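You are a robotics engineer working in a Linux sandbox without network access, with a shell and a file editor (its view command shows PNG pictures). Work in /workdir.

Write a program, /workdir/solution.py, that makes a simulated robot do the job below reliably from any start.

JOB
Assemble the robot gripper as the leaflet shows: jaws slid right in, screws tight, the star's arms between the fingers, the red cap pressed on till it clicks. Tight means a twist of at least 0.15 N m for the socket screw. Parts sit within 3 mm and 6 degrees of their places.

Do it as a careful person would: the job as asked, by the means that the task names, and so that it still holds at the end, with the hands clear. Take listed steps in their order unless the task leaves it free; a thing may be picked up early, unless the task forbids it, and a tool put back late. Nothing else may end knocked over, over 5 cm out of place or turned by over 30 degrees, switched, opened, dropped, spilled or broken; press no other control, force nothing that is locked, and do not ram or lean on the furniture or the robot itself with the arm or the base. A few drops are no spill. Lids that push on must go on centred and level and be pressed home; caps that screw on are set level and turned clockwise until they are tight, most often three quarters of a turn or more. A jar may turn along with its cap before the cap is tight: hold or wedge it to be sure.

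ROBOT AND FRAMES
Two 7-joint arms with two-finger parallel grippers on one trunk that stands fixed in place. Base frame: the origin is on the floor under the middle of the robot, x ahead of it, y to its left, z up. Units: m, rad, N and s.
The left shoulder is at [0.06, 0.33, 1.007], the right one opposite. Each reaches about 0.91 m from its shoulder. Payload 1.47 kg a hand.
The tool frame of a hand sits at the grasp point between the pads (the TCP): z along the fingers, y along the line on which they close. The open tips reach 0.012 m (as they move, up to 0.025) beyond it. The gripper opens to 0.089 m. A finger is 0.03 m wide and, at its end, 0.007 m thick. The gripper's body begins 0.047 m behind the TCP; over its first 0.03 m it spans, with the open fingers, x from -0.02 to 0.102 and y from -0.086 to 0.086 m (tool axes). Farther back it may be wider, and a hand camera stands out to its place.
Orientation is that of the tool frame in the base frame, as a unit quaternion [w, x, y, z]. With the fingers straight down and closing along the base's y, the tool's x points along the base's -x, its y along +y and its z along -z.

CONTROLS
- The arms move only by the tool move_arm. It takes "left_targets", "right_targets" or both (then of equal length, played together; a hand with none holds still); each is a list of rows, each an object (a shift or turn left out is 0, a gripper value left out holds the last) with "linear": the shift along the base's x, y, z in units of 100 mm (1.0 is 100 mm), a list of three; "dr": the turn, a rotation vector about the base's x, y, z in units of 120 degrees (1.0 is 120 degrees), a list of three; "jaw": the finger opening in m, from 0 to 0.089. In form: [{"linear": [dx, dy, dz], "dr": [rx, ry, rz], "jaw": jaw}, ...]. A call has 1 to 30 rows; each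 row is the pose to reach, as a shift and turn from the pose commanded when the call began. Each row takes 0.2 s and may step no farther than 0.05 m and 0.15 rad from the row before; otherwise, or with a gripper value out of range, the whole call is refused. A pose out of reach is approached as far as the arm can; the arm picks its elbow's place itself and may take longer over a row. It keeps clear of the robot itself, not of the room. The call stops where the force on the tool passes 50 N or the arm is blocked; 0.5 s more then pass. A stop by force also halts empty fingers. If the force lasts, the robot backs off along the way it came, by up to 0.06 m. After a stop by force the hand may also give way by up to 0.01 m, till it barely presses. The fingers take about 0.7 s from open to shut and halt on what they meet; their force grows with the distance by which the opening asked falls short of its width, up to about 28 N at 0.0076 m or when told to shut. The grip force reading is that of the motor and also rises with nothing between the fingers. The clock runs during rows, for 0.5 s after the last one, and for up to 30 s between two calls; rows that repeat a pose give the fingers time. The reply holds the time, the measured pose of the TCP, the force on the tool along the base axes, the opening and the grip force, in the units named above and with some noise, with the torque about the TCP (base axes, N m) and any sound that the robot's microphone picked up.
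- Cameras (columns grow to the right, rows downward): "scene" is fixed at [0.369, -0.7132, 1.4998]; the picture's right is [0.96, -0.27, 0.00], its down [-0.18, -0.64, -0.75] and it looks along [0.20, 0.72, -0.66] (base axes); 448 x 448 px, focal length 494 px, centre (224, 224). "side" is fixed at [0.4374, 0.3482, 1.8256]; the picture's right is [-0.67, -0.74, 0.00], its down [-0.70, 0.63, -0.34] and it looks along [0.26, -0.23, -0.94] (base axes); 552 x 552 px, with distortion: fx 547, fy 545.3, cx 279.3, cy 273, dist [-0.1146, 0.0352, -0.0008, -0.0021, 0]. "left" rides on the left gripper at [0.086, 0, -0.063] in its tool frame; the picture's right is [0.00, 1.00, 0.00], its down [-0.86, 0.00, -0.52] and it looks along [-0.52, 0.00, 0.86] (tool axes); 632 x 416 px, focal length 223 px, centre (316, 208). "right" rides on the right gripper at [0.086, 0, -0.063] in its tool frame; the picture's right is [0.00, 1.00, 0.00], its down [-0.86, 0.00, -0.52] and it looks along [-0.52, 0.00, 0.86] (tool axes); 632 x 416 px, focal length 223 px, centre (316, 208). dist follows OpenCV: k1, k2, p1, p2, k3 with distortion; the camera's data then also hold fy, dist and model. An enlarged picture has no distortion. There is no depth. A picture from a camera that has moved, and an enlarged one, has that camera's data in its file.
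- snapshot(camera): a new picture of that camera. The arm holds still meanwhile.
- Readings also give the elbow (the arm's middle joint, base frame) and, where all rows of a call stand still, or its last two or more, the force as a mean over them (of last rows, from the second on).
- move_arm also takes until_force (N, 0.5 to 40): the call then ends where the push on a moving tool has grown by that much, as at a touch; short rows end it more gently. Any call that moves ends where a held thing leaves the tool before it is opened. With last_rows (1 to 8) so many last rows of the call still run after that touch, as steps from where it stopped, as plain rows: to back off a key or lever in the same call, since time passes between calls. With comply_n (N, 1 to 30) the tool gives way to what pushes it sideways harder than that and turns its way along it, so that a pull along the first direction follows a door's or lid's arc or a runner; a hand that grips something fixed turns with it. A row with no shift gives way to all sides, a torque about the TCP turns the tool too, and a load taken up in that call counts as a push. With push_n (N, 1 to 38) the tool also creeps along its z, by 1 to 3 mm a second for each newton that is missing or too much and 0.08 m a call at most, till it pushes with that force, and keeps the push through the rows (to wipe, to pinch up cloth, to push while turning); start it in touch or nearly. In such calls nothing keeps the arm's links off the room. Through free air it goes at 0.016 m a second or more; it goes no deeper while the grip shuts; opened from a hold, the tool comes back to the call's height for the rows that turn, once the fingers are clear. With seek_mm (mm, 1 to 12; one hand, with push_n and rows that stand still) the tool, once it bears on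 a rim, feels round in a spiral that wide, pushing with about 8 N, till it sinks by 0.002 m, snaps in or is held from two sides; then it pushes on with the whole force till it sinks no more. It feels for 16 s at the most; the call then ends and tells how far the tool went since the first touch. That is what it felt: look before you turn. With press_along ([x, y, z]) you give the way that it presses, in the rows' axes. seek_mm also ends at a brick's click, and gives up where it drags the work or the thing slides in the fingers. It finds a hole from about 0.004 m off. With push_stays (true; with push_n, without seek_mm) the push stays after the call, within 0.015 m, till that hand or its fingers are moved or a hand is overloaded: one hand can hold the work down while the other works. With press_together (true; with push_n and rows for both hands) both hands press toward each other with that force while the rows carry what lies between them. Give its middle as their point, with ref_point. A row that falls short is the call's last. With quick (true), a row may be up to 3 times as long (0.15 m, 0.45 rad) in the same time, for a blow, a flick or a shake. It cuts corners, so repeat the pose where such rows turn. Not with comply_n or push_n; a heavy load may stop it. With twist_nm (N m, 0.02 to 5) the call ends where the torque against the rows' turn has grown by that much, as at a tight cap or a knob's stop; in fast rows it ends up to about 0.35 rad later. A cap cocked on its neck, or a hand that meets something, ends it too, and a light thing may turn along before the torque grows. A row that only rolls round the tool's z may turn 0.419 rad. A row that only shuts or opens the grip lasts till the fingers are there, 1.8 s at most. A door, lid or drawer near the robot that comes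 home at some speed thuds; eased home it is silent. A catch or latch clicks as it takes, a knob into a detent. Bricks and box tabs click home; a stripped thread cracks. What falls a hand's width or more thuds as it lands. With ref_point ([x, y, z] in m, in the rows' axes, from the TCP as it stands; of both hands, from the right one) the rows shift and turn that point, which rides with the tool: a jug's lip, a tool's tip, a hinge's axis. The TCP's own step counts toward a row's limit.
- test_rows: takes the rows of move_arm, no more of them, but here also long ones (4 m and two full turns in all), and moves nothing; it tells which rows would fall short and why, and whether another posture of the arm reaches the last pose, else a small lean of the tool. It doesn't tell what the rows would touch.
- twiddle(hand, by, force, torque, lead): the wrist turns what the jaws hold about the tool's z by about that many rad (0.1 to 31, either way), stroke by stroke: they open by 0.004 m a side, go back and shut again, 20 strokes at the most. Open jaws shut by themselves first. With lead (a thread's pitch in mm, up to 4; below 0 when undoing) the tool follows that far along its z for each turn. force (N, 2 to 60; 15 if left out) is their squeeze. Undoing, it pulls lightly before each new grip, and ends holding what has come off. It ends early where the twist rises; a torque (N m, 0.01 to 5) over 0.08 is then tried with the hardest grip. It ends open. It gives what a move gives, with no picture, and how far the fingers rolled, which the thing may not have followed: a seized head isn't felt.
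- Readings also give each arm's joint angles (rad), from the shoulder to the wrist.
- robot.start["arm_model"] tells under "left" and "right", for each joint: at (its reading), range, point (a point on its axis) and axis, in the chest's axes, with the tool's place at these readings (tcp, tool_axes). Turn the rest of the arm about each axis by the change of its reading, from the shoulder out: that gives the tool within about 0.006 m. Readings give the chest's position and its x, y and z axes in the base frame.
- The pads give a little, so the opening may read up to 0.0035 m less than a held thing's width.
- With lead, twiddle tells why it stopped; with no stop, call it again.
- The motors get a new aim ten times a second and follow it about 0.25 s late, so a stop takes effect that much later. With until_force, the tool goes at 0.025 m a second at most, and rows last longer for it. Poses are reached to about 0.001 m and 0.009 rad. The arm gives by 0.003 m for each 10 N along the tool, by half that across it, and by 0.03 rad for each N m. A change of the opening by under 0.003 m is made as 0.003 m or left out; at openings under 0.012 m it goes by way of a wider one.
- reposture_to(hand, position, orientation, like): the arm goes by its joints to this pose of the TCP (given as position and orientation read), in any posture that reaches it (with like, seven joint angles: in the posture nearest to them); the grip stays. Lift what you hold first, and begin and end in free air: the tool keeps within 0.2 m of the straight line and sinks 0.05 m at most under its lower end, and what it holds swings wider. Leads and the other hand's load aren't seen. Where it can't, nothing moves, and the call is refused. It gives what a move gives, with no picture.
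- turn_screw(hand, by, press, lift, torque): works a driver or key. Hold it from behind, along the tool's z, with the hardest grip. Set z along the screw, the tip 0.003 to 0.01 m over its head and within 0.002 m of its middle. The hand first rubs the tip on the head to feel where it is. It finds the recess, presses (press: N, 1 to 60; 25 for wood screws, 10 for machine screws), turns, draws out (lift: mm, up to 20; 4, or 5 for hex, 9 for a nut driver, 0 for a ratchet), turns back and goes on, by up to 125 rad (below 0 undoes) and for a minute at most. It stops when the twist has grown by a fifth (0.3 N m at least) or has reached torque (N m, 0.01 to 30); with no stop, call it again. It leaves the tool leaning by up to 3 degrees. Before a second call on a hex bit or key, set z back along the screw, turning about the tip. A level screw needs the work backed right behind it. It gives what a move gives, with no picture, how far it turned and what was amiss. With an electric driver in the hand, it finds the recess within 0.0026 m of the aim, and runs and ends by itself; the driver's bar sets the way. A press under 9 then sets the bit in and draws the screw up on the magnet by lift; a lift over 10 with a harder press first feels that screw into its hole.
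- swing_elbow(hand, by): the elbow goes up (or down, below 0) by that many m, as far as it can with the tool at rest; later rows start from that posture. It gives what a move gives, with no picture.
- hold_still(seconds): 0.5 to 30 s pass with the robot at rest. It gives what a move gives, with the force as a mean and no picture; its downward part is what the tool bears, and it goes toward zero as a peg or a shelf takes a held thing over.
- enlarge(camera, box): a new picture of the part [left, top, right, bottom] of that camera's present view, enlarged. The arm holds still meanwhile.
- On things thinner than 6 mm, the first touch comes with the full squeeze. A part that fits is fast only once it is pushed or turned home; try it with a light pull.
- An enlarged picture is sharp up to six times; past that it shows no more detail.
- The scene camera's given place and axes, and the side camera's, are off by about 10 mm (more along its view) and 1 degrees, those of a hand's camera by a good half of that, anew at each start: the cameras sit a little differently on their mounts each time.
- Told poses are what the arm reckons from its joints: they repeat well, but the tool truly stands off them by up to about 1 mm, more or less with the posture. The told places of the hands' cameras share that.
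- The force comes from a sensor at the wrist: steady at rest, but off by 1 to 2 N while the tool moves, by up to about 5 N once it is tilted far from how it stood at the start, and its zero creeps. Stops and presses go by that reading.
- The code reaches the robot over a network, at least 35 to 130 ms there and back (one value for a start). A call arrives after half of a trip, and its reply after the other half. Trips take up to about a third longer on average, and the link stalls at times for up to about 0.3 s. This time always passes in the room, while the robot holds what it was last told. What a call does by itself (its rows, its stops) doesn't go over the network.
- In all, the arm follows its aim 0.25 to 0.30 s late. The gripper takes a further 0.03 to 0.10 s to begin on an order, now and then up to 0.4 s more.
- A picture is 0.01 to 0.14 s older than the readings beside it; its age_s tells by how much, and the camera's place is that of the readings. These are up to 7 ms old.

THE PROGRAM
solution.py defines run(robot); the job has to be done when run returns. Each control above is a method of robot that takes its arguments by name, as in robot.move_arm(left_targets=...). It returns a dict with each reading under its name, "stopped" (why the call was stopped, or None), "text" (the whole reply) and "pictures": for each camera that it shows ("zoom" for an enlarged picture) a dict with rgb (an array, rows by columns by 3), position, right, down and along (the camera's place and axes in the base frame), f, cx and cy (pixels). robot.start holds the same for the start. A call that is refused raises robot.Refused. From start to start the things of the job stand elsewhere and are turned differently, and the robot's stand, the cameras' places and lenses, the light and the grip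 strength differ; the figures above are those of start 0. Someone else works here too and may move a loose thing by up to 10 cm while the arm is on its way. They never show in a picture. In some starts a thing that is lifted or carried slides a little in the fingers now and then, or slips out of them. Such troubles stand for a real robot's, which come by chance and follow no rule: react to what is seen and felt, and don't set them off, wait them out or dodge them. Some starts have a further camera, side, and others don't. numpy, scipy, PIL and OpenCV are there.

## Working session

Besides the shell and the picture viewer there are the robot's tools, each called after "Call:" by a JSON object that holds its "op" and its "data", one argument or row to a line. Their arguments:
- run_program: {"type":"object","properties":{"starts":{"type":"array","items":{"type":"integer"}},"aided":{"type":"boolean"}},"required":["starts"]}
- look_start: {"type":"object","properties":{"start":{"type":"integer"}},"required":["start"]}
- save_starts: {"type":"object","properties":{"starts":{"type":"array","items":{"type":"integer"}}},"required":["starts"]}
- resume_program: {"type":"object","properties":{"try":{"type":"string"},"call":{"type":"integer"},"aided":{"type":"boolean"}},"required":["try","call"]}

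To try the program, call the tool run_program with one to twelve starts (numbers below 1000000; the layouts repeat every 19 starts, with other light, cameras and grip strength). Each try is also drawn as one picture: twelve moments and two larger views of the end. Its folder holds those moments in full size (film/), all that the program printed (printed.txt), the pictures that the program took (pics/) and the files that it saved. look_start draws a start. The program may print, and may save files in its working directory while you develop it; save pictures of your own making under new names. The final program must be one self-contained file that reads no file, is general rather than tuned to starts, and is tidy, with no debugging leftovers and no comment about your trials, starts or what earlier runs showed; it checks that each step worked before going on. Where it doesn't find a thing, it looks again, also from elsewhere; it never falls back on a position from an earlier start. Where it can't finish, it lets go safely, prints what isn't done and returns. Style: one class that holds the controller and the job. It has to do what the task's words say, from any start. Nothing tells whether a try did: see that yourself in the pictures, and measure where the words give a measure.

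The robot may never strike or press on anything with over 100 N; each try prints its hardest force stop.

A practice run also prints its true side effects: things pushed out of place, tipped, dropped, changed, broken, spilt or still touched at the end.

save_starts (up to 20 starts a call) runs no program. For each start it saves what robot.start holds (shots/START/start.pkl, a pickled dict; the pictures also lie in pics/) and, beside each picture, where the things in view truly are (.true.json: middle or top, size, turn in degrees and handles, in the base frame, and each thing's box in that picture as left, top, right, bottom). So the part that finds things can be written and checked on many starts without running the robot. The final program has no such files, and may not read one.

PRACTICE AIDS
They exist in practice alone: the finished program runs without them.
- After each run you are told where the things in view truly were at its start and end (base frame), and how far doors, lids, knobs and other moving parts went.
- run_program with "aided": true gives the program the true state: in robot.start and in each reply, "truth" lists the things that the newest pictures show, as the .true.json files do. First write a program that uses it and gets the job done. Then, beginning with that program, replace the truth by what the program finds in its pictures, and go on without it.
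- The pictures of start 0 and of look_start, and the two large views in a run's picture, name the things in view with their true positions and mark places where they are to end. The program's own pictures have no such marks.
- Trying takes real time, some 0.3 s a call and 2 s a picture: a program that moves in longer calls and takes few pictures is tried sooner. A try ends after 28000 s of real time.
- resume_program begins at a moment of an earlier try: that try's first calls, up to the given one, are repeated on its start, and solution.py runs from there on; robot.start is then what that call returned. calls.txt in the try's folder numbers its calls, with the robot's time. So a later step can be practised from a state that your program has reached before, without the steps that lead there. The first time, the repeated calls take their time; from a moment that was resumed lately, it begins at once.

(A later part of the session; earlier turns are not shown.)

```bash
cd /workdir && cat src/e_motion.py src/f_survey.py
```

```text
# ---------------------------------------------------------------- the job

STOCK = {"rack": 1, "holder": 1, "key": 1, "star": 1, "piston": 1, "finger": 3, "jaw": 3, "sleeve": 1, "cover": 1,
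         "cap": 1, "screw": 3, "dowel": 3}
# In the leaflet's order: what each part sits on, its poses there, and how far (mm) it goes in.
SEATS = {
    "sleeve": ("body", [mm(z=40)], 45),
    "piston": ("body", [mm(z=40)], 45),
    "jaw": ("body", [mm(rz=a) @ mm(38.5, 0, 66) for a in THIRDS], 48),
    "cover": ("piston", [mm(z=45)], 66),
    "dowel": ("jaw", [mm(14.5, 0, 19)], 12),
    "finger": ("jaw", [mm(5.5, 0, 30.9)], 10),
    "screw": ("finger", [mm(-10.5, 0, -0.9)], 14),
    "key": ("holder", [mm(z=4, rz=90)], 45),
    "star": ("piston", [mm(z=88, rz=60)], 23),
    "cap": ("piston", [mm(z=102)], 9),
}
# How much play (mm along and degrees about its own axes) a thing has in its place, and where it may stray to.
PLAY = {
    "holder": (2, 2, 1, 0, 0, 1), "sleeve": (0.5, 0.5, 3, 0, 0, 0), "piston": (0.4, 0.4, 0.3, 0.6, 0.6, 0),
    "jaw": (1.5, 0.5, 0, 0, 0, 1.5), "cover": (1, 1, 1, 0, 0, 0), "dowel": (0.5, 0.5, 1, 0, 0, 0),
    "finger": (1.5, 1, 0.2, 0, 0, 3), "screw": (1, 1, 1, 0, 0, 0), "key": (1, 1, 2, 1, 1, 4),
    "star": (0.7, 0.7, 1, 0, 0, 4), "cap": (0.5, 0.5, 2, 0, 0, 0),
}
STRAYS = {
    "jaw": [mm(x) for x in range(4, 21, 4)],
    "finger": [mm(x) for x in range(4, 21, 4)] + [mm(9, rz=a) @ mm(-9) for a in (-20, -10, 10, 20)],
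    "star": [mm(rz=a) for a in range(-30, 31, 6)],
    "cap": [mm(z=4), mm(z=8)],
}
SLEEVE_FALL = 27 * MM
SCREW_HEAD = 27.8 * MM
SCREW_LEAD = 1.25 * MM / (2 * np.pi)
SCREW_TRAVEL = 6.2 * MM
TIGHT = 0.3
HEX = 60 * DEG
OVERHEAD = 1.06
OVERHEAD_LEAN = (0, -15 * DEG, 0)


class GripperAssembly:
    """The controller of both arms and the job."""

    def __init__(self, robot):
        self.robot = robot
        self.models = build_models()
        self.grasps = {}
        self.arms = {hand: self.describe_arm(hand) for hand in HANDS}
        self.things = []
        self.clutter = []
        self.misses = []
        self.surveys = 0
        self.body = self.bench = self.survey = self.reply = self.working = None
        self.read(robot.start)
        for arm in self.arms.values():
            arm.sent = arm.tool

    # ------------------------------------------------------------ arms

    def describe_arm(self, hand):
        start = self.robot.start
        chain = start["arm_model"][hand]
        points, axes = np.array(chain["point"]), np.array(chain["axis"])
        forearm = points[4] - points[3]
        side = 1 if hand == "left" else -1
        return Record(
            name=hand, side=side, shoulder=points[0] + start["chest position"],
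            upper=norm(points[3] - points[0]), fore=norm(forearm),
            crook=np.arccos(abs(forearm @ axes[4]) / norm(forearm)),
            wrist_offset=norm(np.cross(chain["tcp"] - points[5], axes[6])),
            length=abs((chain["tcp"] - points[5]) @ axes[6]),
            park=tool_pose((0.42, 0.48 * side, OVERHEAD), np.pi, OVERHEAD_LEAN),
            lens=make_view(start["pictures"][hand]), mount_error=np.eye(4), base_error=np.zeros(3),
            bias=np.zeros(3), held=None, grip=None)

    def read(self, reply):
        self.reply = reply
        for hand, arm in self.arms.items():
            w, x, y, z = reply[f"{hand}_orientation"]
            arm.told = np.array(reply[f"{hand}_position"])
            arm.tool = pose(arm.told + arm.bias, Rotation.from_quat([x, y, z, w]).as_rotvec())
            arm.force = np.array(reply[f"{hand}_ft_force"])
            arm.torque = np.array(reply[f"{hand}_torque"])
            arm.opening = reply[f"{hand}_gripper_width"]
            arm.joints = np.array(reply[f"{hand}_joint angles"])
        return reply

    @staticmethod
    def posture(arm, tools):
        """The elbow-up posture for tool poses: its spare reach, wrist bend, wrist roll and first joints."""
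        along = tools[..., :3, 2]
        flange = tools[..., :3, 3] - arm.length * along - arm.shoulder
        forearm = flange / norm(flange)[..., None]
        for _ in range(4):
            outward = forearm - (forearm * along).sum(-1, keepdims=True) * along
            outward /= norm(outward)[..., None] + 1e-9
            wrist = flange - arm.wrist_offset * outward
            span = np.clip(norm(wrist), 0.1, arm.upper + arm.fore - 1e-6)
            rise = np.arcsin(wrist[..., 2] / norm(wrist))
            lift = rise + np.arccos((arm.upper ** 2 + span ** 2 - arm.fore ** 2) / (2 * arm.upper * span))
            dip = rise - np.arccos((arm.fore ** 2 + span ** 2 - arm.upper ** 2) / (2 * arm.fore * span)) - arm.crook
            bearing = np.arctan2(wrist[..., 1], wrist[..., 0])
            forearm = np.stack([np.cos(dip) * np.cos(bearing), np.cos(dip) * np.sin(bearing), np.sin(dip)], -1)
        return Record(spare=arm.upper + arm.fore - norm(wrist), bearing=bearing, lift=lift, dip=dip,
                      ahead=wrist[..., 0], bend=np.arccos(np.clip((forearm * along).sum(-1), -1, 1)),
                      roll=np.arctan2((outward * tools[..., :3, 1]).sum(-1), (outward * tools[..., :3, 0]).sum(-1)))

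    def strain(self, arm, tools):
        """How awkward tool poses are for an arm; infinite where it can't take them."""
        aim = self.posture(arm, tools)
        cost = (0.5 * np.exp((0.007 - aim.spare) / 0.008) + 0.03 * aim.roll ** 2 + np.exp((0.45 - aim.bend) / 0.12)
                + 0.2 * aim.bearing ** 2)
        return np.where((aim.spare > 0.007) & (abs(aim.roll) < 2.75) & (aim.bend > 0.45) & (aim.bend < 1.9)
                        & (aim.ahead > 0.12), cost, np.inf)

    def within_reach(self, arm, tool):
        """The pose, leaned outward as far as it takes to reach it."""
        outward = (tool[:3, 3] - arm.shoulder) * (1, 1, 0)
        axis = np.cross(outward / norm(outward), UP)
        for _ in range(25):
            if self.posture(arm, tool).spare > 0.006:
                break
            tool = nudged(tool, turn=axis * 2 * DEG)
        return tool

    @staticmethod
    def aim(arm):
        """The pose last commanded; the arm comes to rest some tenths of a millimetre off it."""
        return pose(arm.bias) @ arm.sent

    def path(self, arm, goals, step, turn_step):
        """Poses through the goals, a row apart, turning the way that keeps the wrist inside its range."""
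        start = self.aim(arm)
        now = self.posture(arm, start)
        roll = arm.side * arm.joints[6]
        wound = now.bearing + roll + wrap(now.roll - roll)
        poses = []
        for goal in goals:
            then = self.posture(arm, goal)
            (lean, yaw), (last_lean, last_yaw) = lean_and_yaw(start), lean_and_yaw(goal)
            expected = then.bearing + then.roll - wound
            turn = expected + wrap(last_yaw - yaw - expected)
            if abs(wrap(turn)) < 0.15:
                turn = wrap(turn)
            shift = goal[:3, 3] - start[:3, 3]
            count = int(max(norm(shift) / step, np.hypot(turn, norm(last_lean - lean)) / turn_step)) + 1
            poses += [tool_pose(start[:3, 3] + share * shift, yaw + share * turn, lean + share * (last_lean - lean))
                      for share in np.arange(1, count + 1) / count]
            start, wound = goal, wound + turn
        return poses

    def play(self, arm, poses, jaw=None, **options):
        """Sends poses as rows, in as many calls as it takes. Gives why it stopped, or None."""
        while poses:
            line = [self.aim(arm)]
            while poses and len(line) <= 30 and norm(turn_between(line[0], poses[0])) < 2.9:
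                line, poses = line + poses[:1], poses[1:]
            rows = [{"linear": ((row - line[0])[:3, 3] / 0.1).tolist(),
                     "dr": (turn_between(line[0], row) / (120 * DEG)).tolist()} for row in line[1:]]
            if jaw is not None:
                rows[0]["jaw"] = float(np.clip(jaw, 0, 0.089))
            stopped = self.read(self.robot.move_arm(**{f"{arm.name}_targets": rows}, **options))["stopped"]
            if stopped:
                passed = [between(a, b, share) for a, b in zip(line, line[1:]) for share in np.linspace(0, 1, 13)]
                reached = min(passed, key=lambda each: separation(each, arm.tool))
                line, poses = [reached if "row's line" in stopped else arm.tool], []
            arm.sent = pose(-arm.bias) @ line[-1]
            if arm.held and arm.opening < 3 * MM:
                lost, arm.held = arm.held, None
                raise RuntimeError(f"the {lost.kind} slipped out of the fingers")
        return self.reply["stopped"]

    def move(self, arm, *goals, step=0.045, turn_step=0.135, rest=0, **options):
        poses = self.path(arm, goals, step, turn_step)
        return self.play(arm, poses + poses[-1:] * rest, **options)

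    def go(self, arm, *goals, **options):
        """A move that nothing should stop."""
        stopped = self.move(arm, *goals, **options)
        if stopped:
            raise RuntimeError(f"the {arm.name} arm was stopped: {stopped}")

    def arrive(self, arm, *goals, **options):
        """Goes through free air and comes to rest. Where the arm then stands also tells where its aim lies."""
        self.go(arm, *goals, rest=2, **options)
        astray = separation(self.aim(arm), arm.tool) > 2.5 * MM
        if astray: self.note("  astray", self.apart(np.eye(4), self.aim(arm), arm.tool), arm.force, arm.joints) #DEV
        arm.sent = pose(-arm.bias) @ between(self.aim(arm), arm.tool, 1 if astray else 0.3)
        if astray:
            self.go(arm, goals[-1], rest=2)

    def set_opening(self, arm, opening):
        self.play(arm, [self.aim(arm)], jaw=opening)

    def reposture(self, arm, tool):
        """Takes the arm to a pose by its joints, with the elbow up and the shoulder facing its way."""
        aim = self.posture(arm, tool)
        like = [-arm.side * aim.bearing, 1.39 - aim.lift, 0, aim.lift - aim.dip + 0.18, 0, aim.bend,
                arm.side * aim.roll]
        x, y, z, w = Rotation.from_matrix(tool[:3, :3]).as_quat()
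        self.read(self.robot.reposture_to(hand=arm.name, position=(tool[:3, 3] - arm.bias).tolist(),
                                          orientation=[w, x, y, z], like=[float(angle) for angle in like]))
        arm.sent = pose(-arm.bias) @ arm.tool

    def skyline(self):
        """The height over which a hand and its load pass above everything but the leaflet."""
        held = [arm.held for arm in self.arms.values()]
        return 0.028 + max(carry(thing.place, thing.shape.hull)[:, 2].max() for thing in self.things
                           if not any(thing is other for other in held))

    def aloft(self, arm, tool):
        """The pose, raised till the hand and its load are over the skyline."""
        points = hand_corners(20)
        if arm.held:
            points = np.r_[points, carry(arm.grip, arm.held.shape.hull)]
        for _ in range(2):
            tool = self.within_reach(arm, raised(tool, max(self.skyline() - carry(tool, points)[:, 2].min(), 0)))
        return tool

    def travel(self, arm, goal):
        """Up, across and down to a pose, with the other arm out of the way."""
        if self.working not in (None, arm.name):
            self.park(self.arms[self.working])
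        self.working = arm.name
        up, over = self.aloft(arm, self.aim(arm)), self.aloft(arm, goal)
        self.arrive(arm, up, up, over, over, goal)

    def park(self, arm):
        """Takes an arm out of the way, and brings its elbow back up if it has wandered."""
        self.travel(arm, arm.park)
        if abs(arm.joints[2]) > 0.5:
            self.reposture(arm, arm.park)

    # ------------------------------------------------------------ pictures

    def calibrated(self, arm, view):
        """Sets a hand camera's view by the calibration, with the hand's own fingers as screens."""
        view.tool = pose(arm.base_error) @ view.told @ inv(CAMERA_MOUNT)
        view.camera = view.tool @ CAMERA_MOUNT @ arm.mount_error
        view.screens = [(self.models["fingertip"], view.tool @ place) for place in fingertip_poses(view.opening)]
        return view

    def look(self, arm, points):
        """A picture from the hand's camera, enlarged to the given points."""
        size = arm.lens.size
        spots = np.clip(pixels(arm.lens, carry(inv(arm.tool @ CAMERA_MOUNT @ arm.mount_error), points)), 0, size)
        half = size / 2 * np.clip(((np.ptp(spots, axis=0) + 16) / size).max(), 1 / 6, 0.95)
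        middle = np.clip((spots.min(0) + spots.max(0)) / 2, half, size - half)
        frame = np.round(np.r_[middle - half, middle + half]).astype(int).tolist()
        view = make_view(self.robot.enlarge(camera=arm.name, box=frame)["pictures"]["zoom"])
        view.opening = arm.opening
        arm.tool = self.calibrated(arm, view).tool
        arm.bias = view.tool[:3, 3] - arm.told
        return view

    def look_down(self, arm, x, y):
        """A wide view of the bench from high above a spot."""
        tool = self.within_reach(arm, tool_pose((np.clip(x - 0.04, 0.36, 0.76), y, OVERHEAD), np.pi, OVERHEAD_LEAN))
        if self.things:
            self.travel(arm, tool)
        else:
            self.go(arm, tool, rest=1)
        return self.look(arm, carry(arm.tool @ CAMERA_MOUNT, np.array([[-0.9, -0.9, 1], [0.9, 0.25, 1]])))

    def shift_frame(self, arm, shift, views=()):
        """Corrects where the hand is taken to be: the arm's own reckoning errs a little with its posture."""
        arm.base_error, arm.bias, arm.tool = arm.base_error + shift, arm.bias + shift, pose(shift) @ arm.tool
        for view in views:
            self.calibrated(arm, view)

    # ------------------------------------------------------------ finding things

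    def scene(self, *but):
        """All known things but the given ones, as (model, pose). A held thing's place is where it was taken from."""
        held = {id(arm.held): arm.tool @ arm.grip for arm in self.arms.values() if arm.held}
        return self.clutter + [(thing.shape, held.get(id(thing), thing.place)) for thing in self.things
                               if not any(thing is other for other in but)]

    def each(self, kind, fitted=None):
        return [thing for thing in self.things if thing.kind == kind and fitted in (None, thing.fitted)]

    def add(self, kind, place):
        self.things.append(Record(kind=kind, shape=self.models[kind], place=place, fitted=kind == "body", seat=None,
                                  tight=False))
        return self.things[-1]

    def find_body(self):
        arm = self.arms["left"]
        self.working = arm.name
        for x, y in ((0.58, 0.1), (0.45, 0.0), (0.72, 0.0), (0.55, -0.15), (0.55, 0.3)):
            place, match = spot_body(self.look_down(arm, x, y), self.models["body"])
            self.note("body", place[:3, 3], match) #DEV
            if match > 0.45:
                self.body = self.add("body", place)
                return
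        raise RuntimeError("the gripper's body is not to be seen")

    def calibrate(self):
        """Each camera looks at its own fingertips and, from all round, at the body."""
        around = carry(self.body.place, np.array([(x, y, z) for x, y in arc(0.07, 0, 360) for z in (0.04, 0.085)]))
        seen = []
        for arm in self.arms.values():
            for start in (4.3, 4.0, 4.6):
                views = []
                for yaw in start - 1.4 * np.arange(4):
                    tool = tool_pose(self.body.place[:3, 3] + UP * 0.19, yaw * arm.side)
                    self.travel(arm, self.within_reach(arm, tool))
                    views.append(self.look(arm, around))
                    if len(views) == 2:
                        tips = [self.look(arm, carry(arm.tool, grid([-15, 15], [-28, 28], [-22, 26]) * MM))]
                        tips[0].screens = []
                arm.mount_error, place, match = fit_mount(tips, views, self.models["fingertip"], self.body.shape,
                                                          self.body.place)
                self.note("mount", arm.name, arm.mount_error[:3, 3] / MM, place[:3, 3], match) #DEV
                if match.min() > 0.45:
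                    break
                arm.mount_error = np.eye(4)
            else:
                raise RuntimeError(f"the {arm.name} camera could not be calibrated")
            seen.append(place)
        self.body.place = nudged(seen[0], (seen[1] - seen[0])[:3, 3] / 2, turn_between(*seen) / 2)
        self.bench = self.body.place[2, 3]
        for arm, place in zip(self.arms.values(), seen):
            self.shift_frame(arm, (self.body.place - place)[:3, 3])

    def take_stock(self):
        """Looks over the whole bench, each time from other spots, and finds anew all that isn't fitted."""
        middle, views = self.body.place[:3, 3], []
        offset = (0, 0.04, -0.04, 0.08, -0.08)[self.surveys % 5]
        self.surveys += 1
        for arm in sorted(self.arms.values(), key=lambda arm: arm.name != self.working):
            spots = [(-0.02, 0.05), (0.17, 0.13), (0.0, 0.27), (-0.17, 0.14), (-0.15, 0.42), (0.15, 0.42)]
            for x, y in spots if arm.name == self.working else spots[::-1]:
                views.append(self.look_down(arm, middle[0] + x + offset, middle[1] + arm.side * (y + offset)))
        self.things = [thing for thing in self.things if thing.fitted or thing.kind in ("rack", "holder")]
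        self.clutter = []
        self.survey = survey_of(views, middle - (0.36, 0.75, 0), (0.78, 1.5, 0.17), self.scene())
        self.clutter = self.survey.stands
        for kind, count in STOCK.items():
            missing = count - len(self.each(kind))
            misses = [thing.place for thing in self.misses if thing.kind == kind]
            for match, place in find_things(self.survey, self.models[kind], missing, self.scene(), misses):
                self.note("found", kind, match, place[:3, 3], place[2, 2]) #DEV
                explain(self.survey, self.add(kind, place).shape, place)
        self.clutter = self.clutter + strangers(self.survey)

    def free_spots(self, thing):
        """Bare places on the bench with room around them: one for both arms and one for each."""
        bare = ndimage.binary_erosion(self.survey.bare, iterations=12)
        points = self.survey.corner + np.argwhere(bare[::3, ::3, None]) * 3 * CELL
        room = clearance(self.scene(thing), points + UP * 0.02, 0.12)
        far = np.array([norm((points - arm.shoulder - (0.47, 0, 0))[:, :2]) for arm in self.arms.values()])
        both = norm(points[:, :2] - (0.5, 0))
        return [points[np.argmax(np.log(np.maximum(room - 0.03, 1e-6)) - 25 * away ** 2)] for away in (both, *far)]

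    # ------------------------------------------------------------ planning grasps

    def room(self, obstacles, points):
        return np.minimum(clearance(obstacles, points, 10 * MM), points[:, 2] - self.bench)

    @staticmethod
    def crowding(there, higher):
        """The cost of having so little room at the grasp and just above it."""
        cost = np.exp(-np.maximum(there, 0) / (1.2 * MM)) + 1.5 * np.exp(-np.maximum(higher, 0) / (2.5 * MM))
        return np.where(np.minimum(there, higher) > 0.6 * MM, cost, np.inf)

    def rough_costs(self, grasps, places, obstacles, gap):
        """By arm, grasp and place: the strain of holding a thing so. By grasp and place: its least crowding."""
        tools = np.array(places) @ np.array([grasp.tool for grasp in grasps])[:, None]
        lean = np.arccos(np.clip(-tools[..., 2, 2], -1, 1))
        fair = lean < 53 * DEG
        lifted = tools[fair]
        lifted[:, 2, 3] = self.skyline() + 0.05
        strain = np.full((2, *lean.shape), np.inf)
        for costs, arm in zip(strain, self.arms.values()):
            costs[fair] = np.maximum(self.strain(arm, tools[fair]), self.strain(arm, lifted)) + lean[fair] ** 2
        crowding = np.full(lean.shape, np.inf)
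        openings = np.array([round((grasp.width + 2 * gap) / MM) for grasp in grasps])
        for opening in np.unique(openings):
            chosen = np.isfinite(strain.min(0)) & (openings == opening)[:, None]
            corners = hand_corners(int(opening))
            points = (corners @ tools[chosen][:, :3, :3].swapaxes(1, 2) + tools[chosen][:, None, :3, 3]).reshape(-1, 3)
            crowding[chosen] = self.crowding(*(self.room(obstacles, points + UP * height).reshape(-1, len(corners)).min(1)
                                               for height in (0, 6 * MM)))
        return strain, crowding

    def exact_crowding(self, grasp, place, obstacles, gap):
        """The crowding of the whole hand, on its way in along the fingers and on its way up."""
        points, margins = hand_points(round((grasp.width + 2 * gap) / MM))
        tool = place @ grasp.tool
        before = tool @ pose(-UP * (grasp.depth + 0.01))
        way = [raised(tool, height * MM) for height in (0, 6, 25, 55, 90)] + [before, raised(before, 0.04)]
        room = self.room(obstacles, np.concatenate([carry(each, points) for each in way]))
        room = (room.reshape(len(way), -1) - margins).min(1)
        return self.crowding(room[0], room[1:].min())

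    def plan(self, thing, seats, arm=None):
        """Chooses the arm, the grasp and where to take a thing: to one of its seats or, if no grasp serves
        both ends, to a place on the bench from which one does."""
        shape, obstacles = thing.shape, self.scene(thing)
        if thing.kind not in self.grasps:
            self.grasps[thing.kind] = grasps_of(shape, GRIP_FACES[thing.kind])
        grasps, arms = self.grasps[thing.kind], list(self.arms.values())
        holds = np.array([grasp.cost for grasp in grasps])
        starts = alike(shape, thing.place)
        ends = [(seat, place) for seat in seats for place in alike(shape, self.release_place(seat))]
        end_strain, end_crowding = self.rough_costs(grasps, [place for _, place in ends], obstacles, 2.5 * MM)
        best = Record(cost=np.inf)
        for gap, by_stages in ((5 * MM, False), (2.5 * MM, False), (4 * MM, True), (2 * MM, False)):
            if by_stages:
                stops = [pose(spot) @ place for spot in self.free_spots(thing) for rest in shape.rests
                         for place in spun(rest.place, 12, np.zeros(3)) if rest.steady]
                strain, crowding = self.rough_costs(grasps, stops, obstacles, 5 * MM)
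                direct = onward = (end_strain + end_crowding).min(2)
                for _ in range(3):
                    later = (strain + crowding + (holds + onward)[..., None]).min((0, 1)) + 1
                    onward = np.minimum(direct, (strain + crowding + later).min(2))
                ends = ends + [(None, place) for place in stops]
                end_strain, end_crowding = np.dstack([end_strain, strain + later]), np.hstack([end_crowding, crowding])
            strain, crowding = self.rough_costs(grasps, starts, obstacles, gap)
            extra = holds + 1.5 * MM / gap + np.array([[0.5 * (arm is not None and each is not arm)] for each in arms])
            exact = set()
            while len(exact) < 1200:
                costs = extra + (strain + crowding).min(2) + (end_strain + end_crowding).min(2)
                a, g = np.unravel_index(costs.argmin(), costs.shape)
                s, e = (strain[a, g] + crowding[g]).argmin(), (end_strain[a, g] + end_crowding[g]).argmin()
                if costs[a, g] >= best.cost - 0.15:
                    break
                crowding[g, s] = self.exact_crowding(grasps[g], starts[s], obstacles, gap)
                if np.isfinite(crowding[g, s]):
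                    end_crowding[g, e] = self.exact_crowding(grasps[g], ends[e][1], obstacles, 2.5 * MM)
                exact.add((a, g, s, e))
                cost = extra[a, g] + strain[a, g, s] + crowding[g, s] + end_strain[a, g, e] + end_crowding[g, e]
                if cost < best.cost:
                    best = Record(cost=cost, arm=arms[a], grasp=grasps[g], gap=gap, start=starts[s],
                                  seat=ends[e][0], end=ends[e][1])
            self.note("  plan pass", gap, len(grasps), len(exact), best.cost) #DEV
            if best.cost < 6:
                break
        if np.isinf(best.cost):
            raise RuntimeError(f"there is no way to take hold of the {thing.kind}")
        return best
```

```bash
cd /workdir && cat src/g_handle.py src/h_job.py
```

```text
    # ------------------------------------------------------------ measuring things

    def look_at(self, arm, shape, place, margin=0.01):
        return self.look(arm, carry(place, grid(*zip(shape.low - margin, shape.high + margin))))

    def viewpoint(self, arm, point, yaw, aside):
        """A handy pose over the skyline, near the given yaw, from which the camera looks down on a point."""
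        choices = []
        for turn in np.arange(-6, 6) * 30 * DEG:
            tool = self.aloft(arm, tool_pose(point, yaw + turn))
            for _ in range(3):
                camera = tool @ CAMERA_MOUNT
                ray = camera[:3, :3] @ (aside, -0.45, 1)
                miss = point - camera[:3, 3] - ray * (point[2] - camera[2, 3]) / min(ray[2], -0.3)
                tool = self.aloft(arm, tool_pose(tool[:3, 3] + miss * (1, 1, 0), yaw + turn))
            choices.append((self.strain(arm, tool) + 0.3 * abs(turn) + 8 * (1 + tool[2, 2]), tool))
        return min(choices, key=lambda choice: choice[0])[1]

    def inspect(self, arm, thing, yaw):
        """Measures a loose thing from two sides. Fails if it isn't where it was."""
        shape, others = thing.shape, self.scene(thing)
        middle, views = carry(thing.place, shape.middle), []
        for aside in (-0.3, 0.3):
            self.travel(arm, self.viewpoint(arm, middle, yaw, aside))
            yaw = lean_and_yaw(arm.tool)[1]
            views.append(self.look_at(arm, shape, thing.place, 0.012))
        coarse = [shrunk(view, 260 / view.f) for view in views]
        turns = [nudged(place, turn=UP * angle * DEG, pivot=middle) for angle in (-8, 0, 8)
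                 for place in spun(thing.place, 2, middle)]
        start = best_match(coarse, shape, turns, square(7.5 * MM, 1.5 * MM))[1]
        place, match = max((fit_place(views, shape, each, (2, 2, 3, 0, 0, 4), (1.5, 0.7, 0.3), others)
                            for each in (start, thing.place)), key=lambda result: result[1])
        leaning, better = fit_place(views, shape, place, (2, 2, 3, 8, 8, 4), (2, 1, 0.5, 0.3), others, pose(middle))
        self.note("  inspect", thing.kind, (place - thing.place)[:3, 3] / MM, match, better, norm(turn_between(place, leaning)) / DEG) #DEV
        if match < 0.5 and better > match + 0.1:
            place, match = leaning, better
        self.show(views, shape, place) #DEV
        if match < 0.3:
            self.misses.append(thing)
            raise RuntimeError(f"the {thing.kind} is not where it was")
        thing.place = place
        sunk = self.bench - carry(place, shape.hull)[:, 2].min()
        if abs(sunk) < 2.2 * MM and thing.kind not in ("screw", "key"):
            thing.place = raised(place, sunk)
            self.shift_frame(arm, UP * sunk)

    def measure_grip(self, arm):
        """Measures how the held thing sits in the fingers. Gives how far it has slid in them."""
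        shape, expected = arm.held.shape, arm.tool @ arm.grip
        view = self.look_at(arm, shape, expected)
        pads, others = arm.tool @ pose(UP * (tip_reach(arm.opening) - 4 * MM)), self.scene(arm.held)
        place, match = fit_place([view], shape, expected, (0.5, 0.4, 0.25, 0.7, 2, 0.7), (1, 0.5, 0.25), others, pads)
        first = match #DEV
        if match < 0.6:
            coarse = shrunk(view, 200 / view.f)
            slides = grid(np.arange(-12, 12.1, 0.8), [0], np.arange(-8, 20, 0.8)) * MM @ arm.tool[:3, :3].T
            starts = [best_match([coarse], shape, [pads @ mm(ry=pitch) @ inv(pads) @ expected], slides)
                      for pitch in (0, -6, 6, -12, 12, -20, 20, -30, 30)]
            for _, start in starts[:1] + sorted(starts[1:], key=lambda each: -each[0])[:2]:
                slid, better = fit_place([view], shape, start, (2, 0.4, 2, 0.7, 3, 0.7), (1, 0.5, 0.25), others, pads)
                if better > match + 0.08:
                    place, match = slid, better
        self.note("  grip", self.apart(pads, expected, place), first, match, arm.opening) #DEV
        self.show([view], shape, place) #DEV
        if match < 0.25:
            raise RuntimeError(f"the {arm.held.kind} sits askew in the fingers")
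        arm.grip = inv(arm.tool) @ place
        return separation(expected, place)

    def take_bearings(self, arm):
        """A view of the assembly, by which the hand's place is set right."""
        view = self.look(arm, carry(self.body.place, np.array([(x, y, z) for x, y in arc(0.064, 0, 360)
                                                                for z in (0.07, 0.125)] + [UP * 0.16])))
        place, match = fit_place([view], self.body.shape, self.body.place, (1.5, 1.5, 1.5, 0, 0, 0),
                                 (1.5, 0.7, 0.3, 0.2), self.scene(self.body))
        self.note("  bearings", (self.body.place - place)[:3, 3] / MM, match, arm.base_error / MM) #DEV
        if match > 0.35:
            self.shift_frame(arm, (self.body.place - place)[:3, 3], [view])
        return view

    def locate(self, views, thing, wide=False):
        """Measures a fitted thing, which has some play on its seat. Gives the match."""
        others = self.scene(thing, *[arm.held for arm in self.arms.values()])
        starts = [thing.place]
        if wide:
            starts += [thing.place @ stray for stray in STRAYS.get(thing.kind, ())]
        fits = [fit_place(views, thing.shape, start, PLAY[thing.kind], (1.5, 0.7, 0.3), others, start)
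                for start in starts]
        place, match = max(fits, key=lambda result: result[1] + 0.08 * (result is fits[0]))
        self.note("  locate", thing.kind, self.apart(thing.place, thing.place, place), match, self.truth(thing.kind, place)) #DEV
        self.show(views, thing.shape, place, others) #DEV
        if match > 0.35:
            self.displace(thing, place @ inv(thing.place))
        return match

    def displace(self, thing, motion):
        """Notes that a thing has moved, and with it all that sits on it."""
        thing.place = motion @ thing.place
        for other in self.things:
            if other.seat and other.seat.host is thing and other.kind != "cover":
                self.displace(other, motion)

    # ------------------------------------------------------------ handling things

    def take(self, thing, plan):
        """Closes the fingers on a thing, after a last look from just above it."""
        arm, grasp = plan.arm, plan.grasp
        back = pose(-UP * (grasp.depth + 0.01))
        self.set_opening(arm, grasp.width + 2 * plan.gap)
        self.travel(arm, plan.start @ grasp.tool @ back)
        view = self.look_at(arm, thing.shape, thing.place)
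        start, match = fit_place([view], thing.shape, plan.start, (0.4, 0.4, 0.4, 0, 0, 1), (1, 0.5, 0.25),
                                 self.scene(thing))
        self.note("  before", self.apart(arm.tool, plan.start, start), match) #DEV
        self.show([view], thing.shape, start) #DEV
        if match < 0.25:
            raise RuntimeError(f"the {thing.kind} is not where it was")
        tool = start @ grasp.tool
        self.go(arm, tool @ back, tool, step=0.005, until_force=5)
        self.set_opening(arm, 0)
        self.note("  closed", arm.opening, grasp.width, arm.force, self.apart(arm.tool, tool, arm.tool)) #DEV
        if not -4.5 * MM < arm.opening - grasp.width < 2 * MM:
            self.set_opening(arm, grasp.width + 2 * plan.gap)
            raise RuntimeError(f"the fingers did not close on the {thing.kind}")
        thing.place, arm.held, arm.grip = start, thing, inv(arm.tool) @ start

    def lift(self, arm):
        self.go(arm, raised(self.aim(arm), 0.02), step=0.007)
        self.go(arm, raised(self.aim(arm), 0.03), step=0.015)

    def let_go(self, arm):
        """Opens the fingers a little and takes them up and off the thing."""
        thing = arm.held
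        thing.place, arm.held = arm.tool @ arm.grip, None
        self.set_opening(arm, arm.opening + 5 * MM)
        rise = carry(thing.place, thing.shape.hull)[:, 2].max() + 0.012 - carry(arm.tool, hand_corners(20))[:, 2].min()
        self.arrive(arm, raised(self.aim(arm), rise), step=0.012)

    def shifted_to(self, arm, point):
        """The aim that takes the held thing's foot to a point by a shift alone, which leaves its lean as measured."""
        return pose(point - (arm.tool @ arm.grip - arm.tool + self.aim(arm))[:3, 3]) @ self.aim(arm)

    def set_down(self, arm, place):
        """Lowers the held thing to a place till it touches, and lets go."""
        self.travel(arm, raised(place, 0.04) @ inv(arm.grip))
        with contextlib.suppress(RuntimeError):
            self.measure_grip(arm)
        tool = place @ inv(arm.grip)
        self.go(arm, raised(tool, 0.025))
        self.move(arm, raised(tool, -1.5 * MM), step=1.5 * MM, until_force=3)
        self.let_go(arm)

    @staticmethod
    def release_place(seat):
        """Where a part is let go: on its seat, but for the sleeve, which the fingers can't follow into the bore."""
        return raised(seat.host.place @ seat.offset, {"sleeve": SLEEVE_FALL, "jaw": 0.5 * MM}.get(seat.kind, 0))

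    def insert(self, arm, seat):
        """Slides the held part onto its seat. Where it catches, it backs off, measures and tries a little aside."""
        depth = seat.depth - SLEEVE_FALL * (seat.kind == "sleeve")
        way = -np.eye(3)[0 if seat.kind == "jaw" else 2]

        def place_at(short):
            return self.release_place(seat) @ pose(-way * short)

        def short_by():
            return -way @ (inv(place_at(0)) @ arm.tool @ arm.grip)[:3, 3]

        self.travel(arm, place_at(depth + 0.016) @ inv(arm.grip))
        for aside in np.array([(0, 0), (0, 0), (1, 0), (-1, 0), (0, 1), (0, -1)]) * 0.9 * MM:
            self.measure_grip(arm)
            view = self.take_bearings(arm) if seat.host.fitted else self.look_at(arm, seat.host.shape, seat.host.place)
            if seat.host is not self.body:
                self.locate([view], seat.host)
            aside = aside[0] * (UP if seat.kind == "jaw" else arm.tool[:3, 0]) + aside[1] * arm.tool[:3, 1]
            self.arrive(arm, place_at(depth + 0.004) @ inv(arm.grip))
            steps = np.r_[np.arange(depth + 0.002, depth - 0.004, -1.2 * MM), np.arange(depth - 0.004, 0.002, -2.5 * MM),
                          1 * MM, 0, 0 if seat.kind == "sleeve" else -1.2 * MM]
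            free = arm.force #DEV
            self.play(arm, [self.shifted_to(arm, place_at(short)[:3, 3] + aside * short / depth) for short in steps],
                      until_force=7)
            self.note("  insert", bool(self.reply["stopped"]), self.apart(place_at(0), place_at(0), arm.tool @ arm.grip), arm.force - free, self.sounds()) #DEV
            if seat.kind == "cap" and short_by() < depth - 1 * MM:
                return
            if short_by() > 2 * MM:
                self.measure_grip(arm)
            if short_by() < 2 * MM:
                return
            self.arrive(arm, self.shifted_to(arm, place_at(depth + 0.008)[:3, 3]), step=0.006)
        raise RuntimeError(f"the {seat.kind} does not go in")

    # ------------------------------------------------------------ the key

    def sweep(self, arm, grip, screw):
        """The key's yaws from which and to which an arm can turn it clockwise over a screw."""
        over = carry(screw.place, UP * (SCREW_HEAD + 0.01))
        yaws = heading(over - arm.shoulder) - heading(inv(grip)[:3, 0]) + np.arange(126, -127, -2) * DEG
        runs = ndimage.label(np.isfinite(self.strain(arm, np.array([pose(over, UP * yaw) for yaw in yaws]) @ inv(grip))))[0]
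        return yaws[runs == np.bincount(runs)[1:].argmax() + 1][[0, -1]] if runs.any() else yaws[[0, 0]]

    def plan_key(self, key):
        """Holds the handle by its ends, leaning no more than it takes to reach the screws with long strokes."""
        best = Record(cost=np.inf)
        for arm, start, pitch in itertools.product(self.arms.values(), alike(key.shape, key.place), range(0, 37, 4)):
            tool = mm(z=114, rz=90) @ FINGERS_DOWN @ mm(ry=pitch) @ pose(UP * (0.019 - tip_reach(0.076)))
            grasp = Record(tool=tool, width=0.076, depth=0.032)
            sixths = np.array([(np.ptp(self.sweep(arm, inv(tool), screw)) - 10 * DEG) // HEX
                               for screw in self.each("screw") if not screw.tight])
            if sixths.min() > 0:
                cost = (6 * (1 / sixths).sum() + 0.02 * pitch + self.exact_crowding(grasp, start, self.scene(key), 6 * MM)
                        + self.strain(arm, np.array([start, raised(start, 0.065)]) @ tool).max())
                if cost < best.cost:
                    best = Record(cost=cost, arm=arm, grasp=grasp, gap=6 * MM, start=start)
        if np.isinf(best.cost):
            raise RuntimeError("there is no way to reach the screws with the key")
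        return best

    def sight_socket(self, arm, screw):
        """Measures the key's tip and, in the same picture, the place and turn of the screw's socket."""
        key = arm.tool @ arm.grip
        view = self.look(arm, np.r_[carry(key, square(0.008, 0.008)), carry(raised(screw.place, 0.024), square(0.01, 0.01))])
        tip, tip_match = fit_place([view], self.models["tip"], key, (0, 0, 0, 0.7, 0.7, 0), (1, 0.5, 0.25, 0.12),
                                   axes=key @ mm(z=114))
        others = self.scene(screw, arm.held)
        head = fit_place([view], screw.shape, screw.place, (2, 2, 0, 0, 0, 0), (1.5, 0.7, 0.3, 0.15), others)[0]
        head, match = max((fit_place([view], self.models["socket"], start, (0, 0, 0, 0, 0, 15), (0.3, 0.15, 0.1), others)
                           for start in spun(head, 4, period=HEX)), key=lambda result: result[1])
        self.note("  socket", self.apart(arm.tool, key, tip)[:3], tip_match, self.apart(np.eye(4), screw.place, head), match, heading(head[:3, 0]) / DEG % 60, self.truth("screw", head)) #DEV
        self.show([view], self.models["tip"], tip); self.show([view], self.models["socket"], head, others) #DEV
        if tip_match > 0.35:
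            arm.grip = inv(arm.tool) @ tip
        if match > 0.35:
            screw.place = head

    def turn_key(self, arm, angle, step, sink, **options):
        """Turns the key about the upright through its tip. Gives why it stopped, or None."""
        tip, count = (arm.tool @ arm.grip)[:3, 3], int(abs(angle) / step) + 1
        return self.play(arm, [nudged(self.aim(arm), -UP * sink * share, UP * angle * share, tip)
                               for share in np.arange(1, count + 1) / count], **options)

    def engage(self, arm, screw):
        """Lowers the key's tip into the socket, rubbing it round if it stands on the rim. Tells whether it is in."""
        head = carry(screw.place, UP * SCREW_HEAD)
        depth = -3 * MM
        for radius in (0, 0.6 * MM, 1.2 * MM):
            spots = [head + (x, y, -depth - 1 * MM) for x, y in arc(radius, 0, 400, count=11 if radius else 1)]
            poses = [nudged(self.shifted_to(arm, spot), turn=UP * 0.14 * np.sin(k * np.pi / 2), pivot=spot)
                     for k, spot in enumerate(spots)]
            poses += [self.shifted_to(arm, head - UP * each) for each in np.arange(depth + 1 * MM, 5 * MM, 1 * MM)]
            self.play(arm, poses, until_force=7)
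            depth = head[2] - (arm.tool @ arm.grip)[2, 3]
            self.note("   engage", radius, ((arm.tool @ arm.grip)[:3, 3] - head) / MM, arm.force, bool(self.reply["stopped"])) #DEV
            if depth > 2.2 * MM:
                return True
        return False

    def tighten(self, arm, screw):
        """Drives a screw home stroke by stroke, till it takes the full twist."""
        first, last = self.sweep(arm, arm.grip, screw)
        middle = (first + last) / 2

        def over(yaw, height):
            return pose(carry(screw.place, UP * (SCREW_HEAD + height)), UP * yaw) @ inv(arm.grip)

        def key_yaw():
            return middle + wrap(heading((arm.tool @ arm.grip)[:3, 0]) - middle)

        def swing_to(yaw, height):
            count = int(abs(yaw - key_yaw()) / 0.13) + 1
            self.arrive(arm, *[over(each, max(height, 0.006)) for each in np.linspace(key_yaw(), yaw, count + 1)[1:]],
                        over(yaw, height))

        self.travel(arm, over(middle, 0.02))
        misses, sure = 0, False
        while not screw.tight:
            if not sure:
                swing_to(middle, 0.02)
                if self.measure_grip(arm) > 6 * MM:
                    raise RuntimeError("the key has slid in the fingers")
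                self.take_bearings(arm)
                self.sight_socket(arm, screw)
            start = first - (first - heading(screw.place[:3, 0])) % HEX
            swing_to(start, 0.003)
            sure = self.engage(arm, screw)
            misses += not sure
            if sure:
                stopped = self.turn_key(arm, last - start, 0.13, SCREW_LEAD * (start - last), twist_nm=0.1)
                turned = start - key_yaw() - 7 * DEG
                screw.place = nudged(screw.place, -UP * SCREW_LEAD * turned, -UP * turned)
                self.note("   turned", turned / DEG, stopped, arm.force, arm.torque, ((arm.tool @ arm.grip)[:3, 3] - carry(screw.place, UP * SCREW_HEAD)) / MM, self.peek(arm, screw)) #DEV
                if stopped:
                    screw.tight = self.probe(arm, screw)
                self.turn_key(arm, 7 * DEG, 0.13, 0)
            self.go(arm, raised(self.aim(arm), 0.011), step=0.003)
            self.note("   out", arm.force) #DEV
            if misses > 5:
                raise RuntimeError("the key does not go into the screw")

    # ------------------------------------------------------------ the leaflet's steps

    def seats(self, kind):
        """The seats for this kind of part that are still empty."""
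        host, offsets, depth = SEATS[kind]
        taken = [thing.seat for thing in self.each(kind) if thing.seat]
        return [Record(kind=kind, host=thing, offset=offset, depth=depth * MM)
                for thing in self.each(host) for offset in offsets
                if not any(seat.host is thing and seat.offset is offset for seat in taken)]

    def transfer(self, thing, seats):
        plan = self.plan(thing, seats)
        self.inspect(plan.arm, thing, lean_and_yaw(plan.start @ plan.grasp.tool)[1])
        plan = self.plan(thing, seats, plan.arm)
        self.note("  plan", plan.arm.name, plan.cost, plan.grasp.depth, plan.grasp.cost, np.arccos(-plan.grasp.tool[2, 2]) / DEG, plan.seat is None) #DEV
        arm, seat = plan.arm, plan.seat
        self.take(thing, plan)
        self.lift(arm)
        if seat is None:
            self.set_down(arm, plan.end)
            return
        likeness = inv(plan.end) @ self.release_place(seat)
        arm.grip, thing.place = arm.grip @ likeness, thing.place @ likeness
        self.insert(arm, seat)
        if thing.kind == "cap":
            self.press(arm, seat)
        self.let_go(arm)
        thing.place, thing.seat, thing.fitted = seat.host.place @ seat.offset, seat, True
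        self.locate([self.look_at(arm, thing.shape, thing.place)], thing)

    def prepare(self):
        for arm in self.arms.values():
            self.reposture(arm, arm.park)
            self.set_opening(arm, 0.03)
        self.find_body()
        self.calibrate()
        self.take_stock()
```

```bash
cd /workdir && cat dev_hooks.py e1.py build.py tools/ed.py tools/out.sh tools/rep.py
```

```text
import pickle, time, traceback, os
np.set_printoptions(precision=3, suppress=True, linewidth=220)
KIND={'bronze guide sleeve':'sleeve','piston':'piston','blue chip cover':'cover','black base jaw':'jaw','dowel pin':'dowel','aluminium finger':'finger','brass pusher star':'star','socket screw':'screw','tee handle hex key':'key','red retaining cap':'cap'}
class Proxy:
    def __init__(s, robot): s.r, s.n, s.start, s.Refused, s.truth, s.log = robot, 0, robot.start, robot.Refused, robot.start.get('truth'), open('replies.txt', 'w')
    def __getattr__(s, name):
        def call(**kw):
            s.n += 1; out = getattr(s.r, name)(**kw); s.truth = out.get('truth') or s.truth
            if name not in ('enlarge', 'snapshot'): print('##', s.n, name, {k: (len(v) if k.endswith('targets') else v) for k, v in kw.items()}, out['text'].replace('\n', ' | '), file=s.log, flush=True)
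            return out
        return call
class Dev(GripperAssembly):
    shots = 0
    def note(s, *a):
        def f(x):
            if isinstance(x, (float, np.floating)): return f'{x:.4f}' if abs(x) < 0.1 else f'{x:.2f}'
            if isinstance(x, np.ndarray): return '[' + ' '.join(f'{v:.3f}' if abs(x).max() < 1.2 and x.size == 3 and x[2] > 0.7 else f'{v:.2f}' if abs(x).max() < 1 else f'{v:.1f}' for v in x.ravel()) + ']'
            return str(x)
        with open('out.txt', 'a') as o: print(f"{s.reply['clock']:.0f}s #{s.robot.n}", *map(f, a), file=o)
    def apart(s, axes, a, b): return np.r_[(b - a)[:3, 3] @ axes[:3, :3] / MM, turn_between(a, b) @ axes[:3, :3] / DEG]
    def sounds(s): return [l for l in s.reply['text'].split('\n') if 'sound' in l.lower() or 'hear' in l.lower()] or ''
    def truth(s, kind, place):
        c = [t for t in s.robot.truth or [] if KIND.get(t['name']) == kind]
        if not c: return ''
        t = min(c, key=lambda t: norm(t['centre'] - place[:3, 3])); return f"truth {t['centre']} yaw {t['yaw']} tilt {t['tilt']} {t['foot_top_z']}"
    def show(s, views, shape, place, screens=()):
        for view in views:
            im = (255 * (view.rgb / 255.) ** 0.7).astype(np.uint8)
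            for u, v in pixels(view, carry(inv(view.camera) @ place, visible_edges(view, shape, place, screens)[0])): cv2.circle(im, (int(u * 16), int(v * 16)), 18, (255, 0, 255), -1, cv2.LINE_AA, 4)
            s.shots += 1; name = f'o{s.robot.n:04d}_{s.shots % 10}'; cv2.putText(im, name, (3, 16), 0, 0.6, (255, 255, 0), 2); cv2.imwrite(name + '.jpg', im[..., ::-1])
            kind = [k for k, m in s.models.items() if m is shape]
            with open('views.pkl', 'ab') as o: pickle.dump(dict(n=s.robot.n, kind=kind, place=place, png=cv2.imencode('.png', view.rgb)[1], camera=view.camera, f=view.f, centre=view.centre, tool=getattr(view, 'tool', None), opening=getattr(view, 'opening', 0), things=[(t.kind, t.place, t.fitted) for t in s.things]), o)
    def peek(s, arm, screw):
        if not s.robot.truth: return ''
        s.robot.enlarge(camera=arm.name, box=[216, 60, 416, 300]); return s.truth('screw', screw.place) + s.truth('jaw', screw.place)
    def checkpoint(s, tag):
        s.note('CHECK', tag, time.strftime('%H:%M:%S'))
        for t in s.things + s.misses: t.shape = None
        pickle.dump(dict(new=1, things=s.things, misses=s.misses, surveys=s.surveys, clutter=s.clutter, working=s.working, survey=Record(bare=s.survey.bare, corner=s.survey.corner),
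                         arms={h: dict(mount_error=a.mount_error, base_error=a.base_error, bias=a.bias, grip=a.grip, held=a.held, sent=a.sent) for h, a in s.arms.items()}, start={k: v for k, v in s.first.items() if k in ('arm_model', 'pictures', 'chest position')}), open(f'state_{s.robot.n}.pkl', 'wb'))
        for t in s.things + s.misses: t.shape = s.models[t.kind]
def make(robot):
    p = Proxy(robot); st = None
    if RESUME:
        st = pickle.load(open(RESUME, 'rb')); p.start = {**robot.start, **st['start']}; p.n = int(RESUME.split('_')[-1][:-4])
        p.start = {**p.hold_still(seconds=0.5), **st['start']}
    j = Dev(p); j.first = p.start
    if st:
        if 'new' in st:
            j.things, j.misses, j.surveys = st['things'], st['misses'], st['surveys']
            for t in j.things: t.shape = j.models[t.kind]
            for h, a in j.arms.items(): vars(a).update(st['arms'][h])
        else:
            for t in st['things']: vars(j.add(t['kind'], t['place'])).update(t)
            for h, a in j.arms.items(): a.mount_error, a.base_error, a.bias, a.grip, held = st['arms'][h]
        j.body = j.things[0]; j.bench = j.body.place[2, 3]; j.clutter, j.working, j.survey = st['clutter'], st['working'], st['survey']
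        j.read(p.start)
    return j
def run(robot):
    j = make(robot)
    try: (EXPERIMENT or Dev.work)(j)
    except Exception: j.note(traceback.format_exc()[-1500:]); print('FAILED')
def EXPERIMENT(j):
    for kind in SEATS:
        for t in j.each(kind, True):
            t.seat = min(j.seats(kind), key=lambda s: norm((s.host.place @ s.offset - t.place)[:3, 3])); t.place = t.seat.host.place @ t.seat.offset
    key = j.each('key')[0]; key.place = raised(key.place, -0.006)
    plan = j.plan_key(key); arm = plan.arm
    j.inspect(arm, key, lean_and_yaw(plan.start @ plan.grasp.tool)[1]); plan = j.plan_key(key)
    j.note('plan', plan.cost, plan.grasp.tool[2, 2])
    plan.grasp.tool = mm(z=114, rz=90) @ FINGERS_DOWN @ mm(ry=24) @ pose(UP * (0.019 - tip_reach(0.076)))
    j.take(key, plan); j.lift(arm)
    screw = j.each('screw', True)[0]
    def probe(arm, screw):
        j.checkpoint('probe')
        for k in range(14):
            j.turn_key(arm, -3 * DEG, 0.1, 0); j.note('  probe', heading((arm.tool @ arm.grip)[:3, 0]) / DEG, arm.torque, arm.force, arm.opening, j.sounds(), j.peek(arm, screw) if k % 2 else '')
            if arm.torque[2] > 1.5: break
        j.turn_key(arm, 5 * DEG, 0.1, 0); j.note('  eased', arm.torque)
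        return True
    j.probe = probe
    j.checkpoint('key')
    j.tighten(arm, screw)
    j.checkpoint('turned')
"usage: build.py dev [resume.pkl|-] [experiment.py] | final"
import sys,glob,re
src=''.join(open(f).read() for f in sorted(glob.glob('/workdir/src/*.py')))
if sys.argv[1]=='dev':
    res=sys.argv[2] if len(sys.argv)>2 and sys.argv[2]!='-' else None
    src+=f"\nRESUME={res and '/workdir/'+res!r}\nEXPERIMENT=None\n"+open('/workdir/dev_hooks.py').read()
    if len(sys.argv)>3: src+=open(sys.argv[3]).read()
else:
    src=''.join(l for l in src.splitlines(True) if '#DEV' not in l)
compile(src,'solution.py','exec')
open('/workdir/solution.py','w').write(src)
def sub(p,a,b,new):
    s=open(p).read(); i=s.index(a); k=s.index(b,i) if b else len(s); open(p,'w').write(s[:i]+new+s[k:])
def rep(p,a,b):
    s=open(p).read(); assert a in s,a; open(p,'w').write(s.replace(a,b))
A,B,C,D,E,F,G,H=['src/'+n+'.py' for n in 'a_geom b_models c_fit d_find e_motion f_survey g_handle h_job'.split()]
sed 's/; the commanded pose[a-z ,'"'"']*//; s/(right hand): the force on the tool changed by as much as was asked/F/; s/truth //g' /workdir/runs/$1/out.txt | cut -c1-260
import sys,re
run,a,b=sys.argv[1],int(sys.argv[2]),int(sys.argv[3]); hand=sys.argv[4] if len(sys.argv)>4 else 'right'; other='left' if hand=='right' else 'right'
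for l in open(f'/workdir/runs/{run}/replies.txt'):
    n=int(l.split()[1])
    if a<=n<=b: print(' '.join(x.replace(hand+'_','') for x in l.strip().split(' | ') if not x.startswith((other,'chest',hand+'_gripper_force',hand+'_mean',hand+'_elbow'))).replace('orientation','q').replace('position','p').replace('joint angles','j').replace('gripper_width','w').replace(" joints allow a turn about the tool's z of",' allow'))
```

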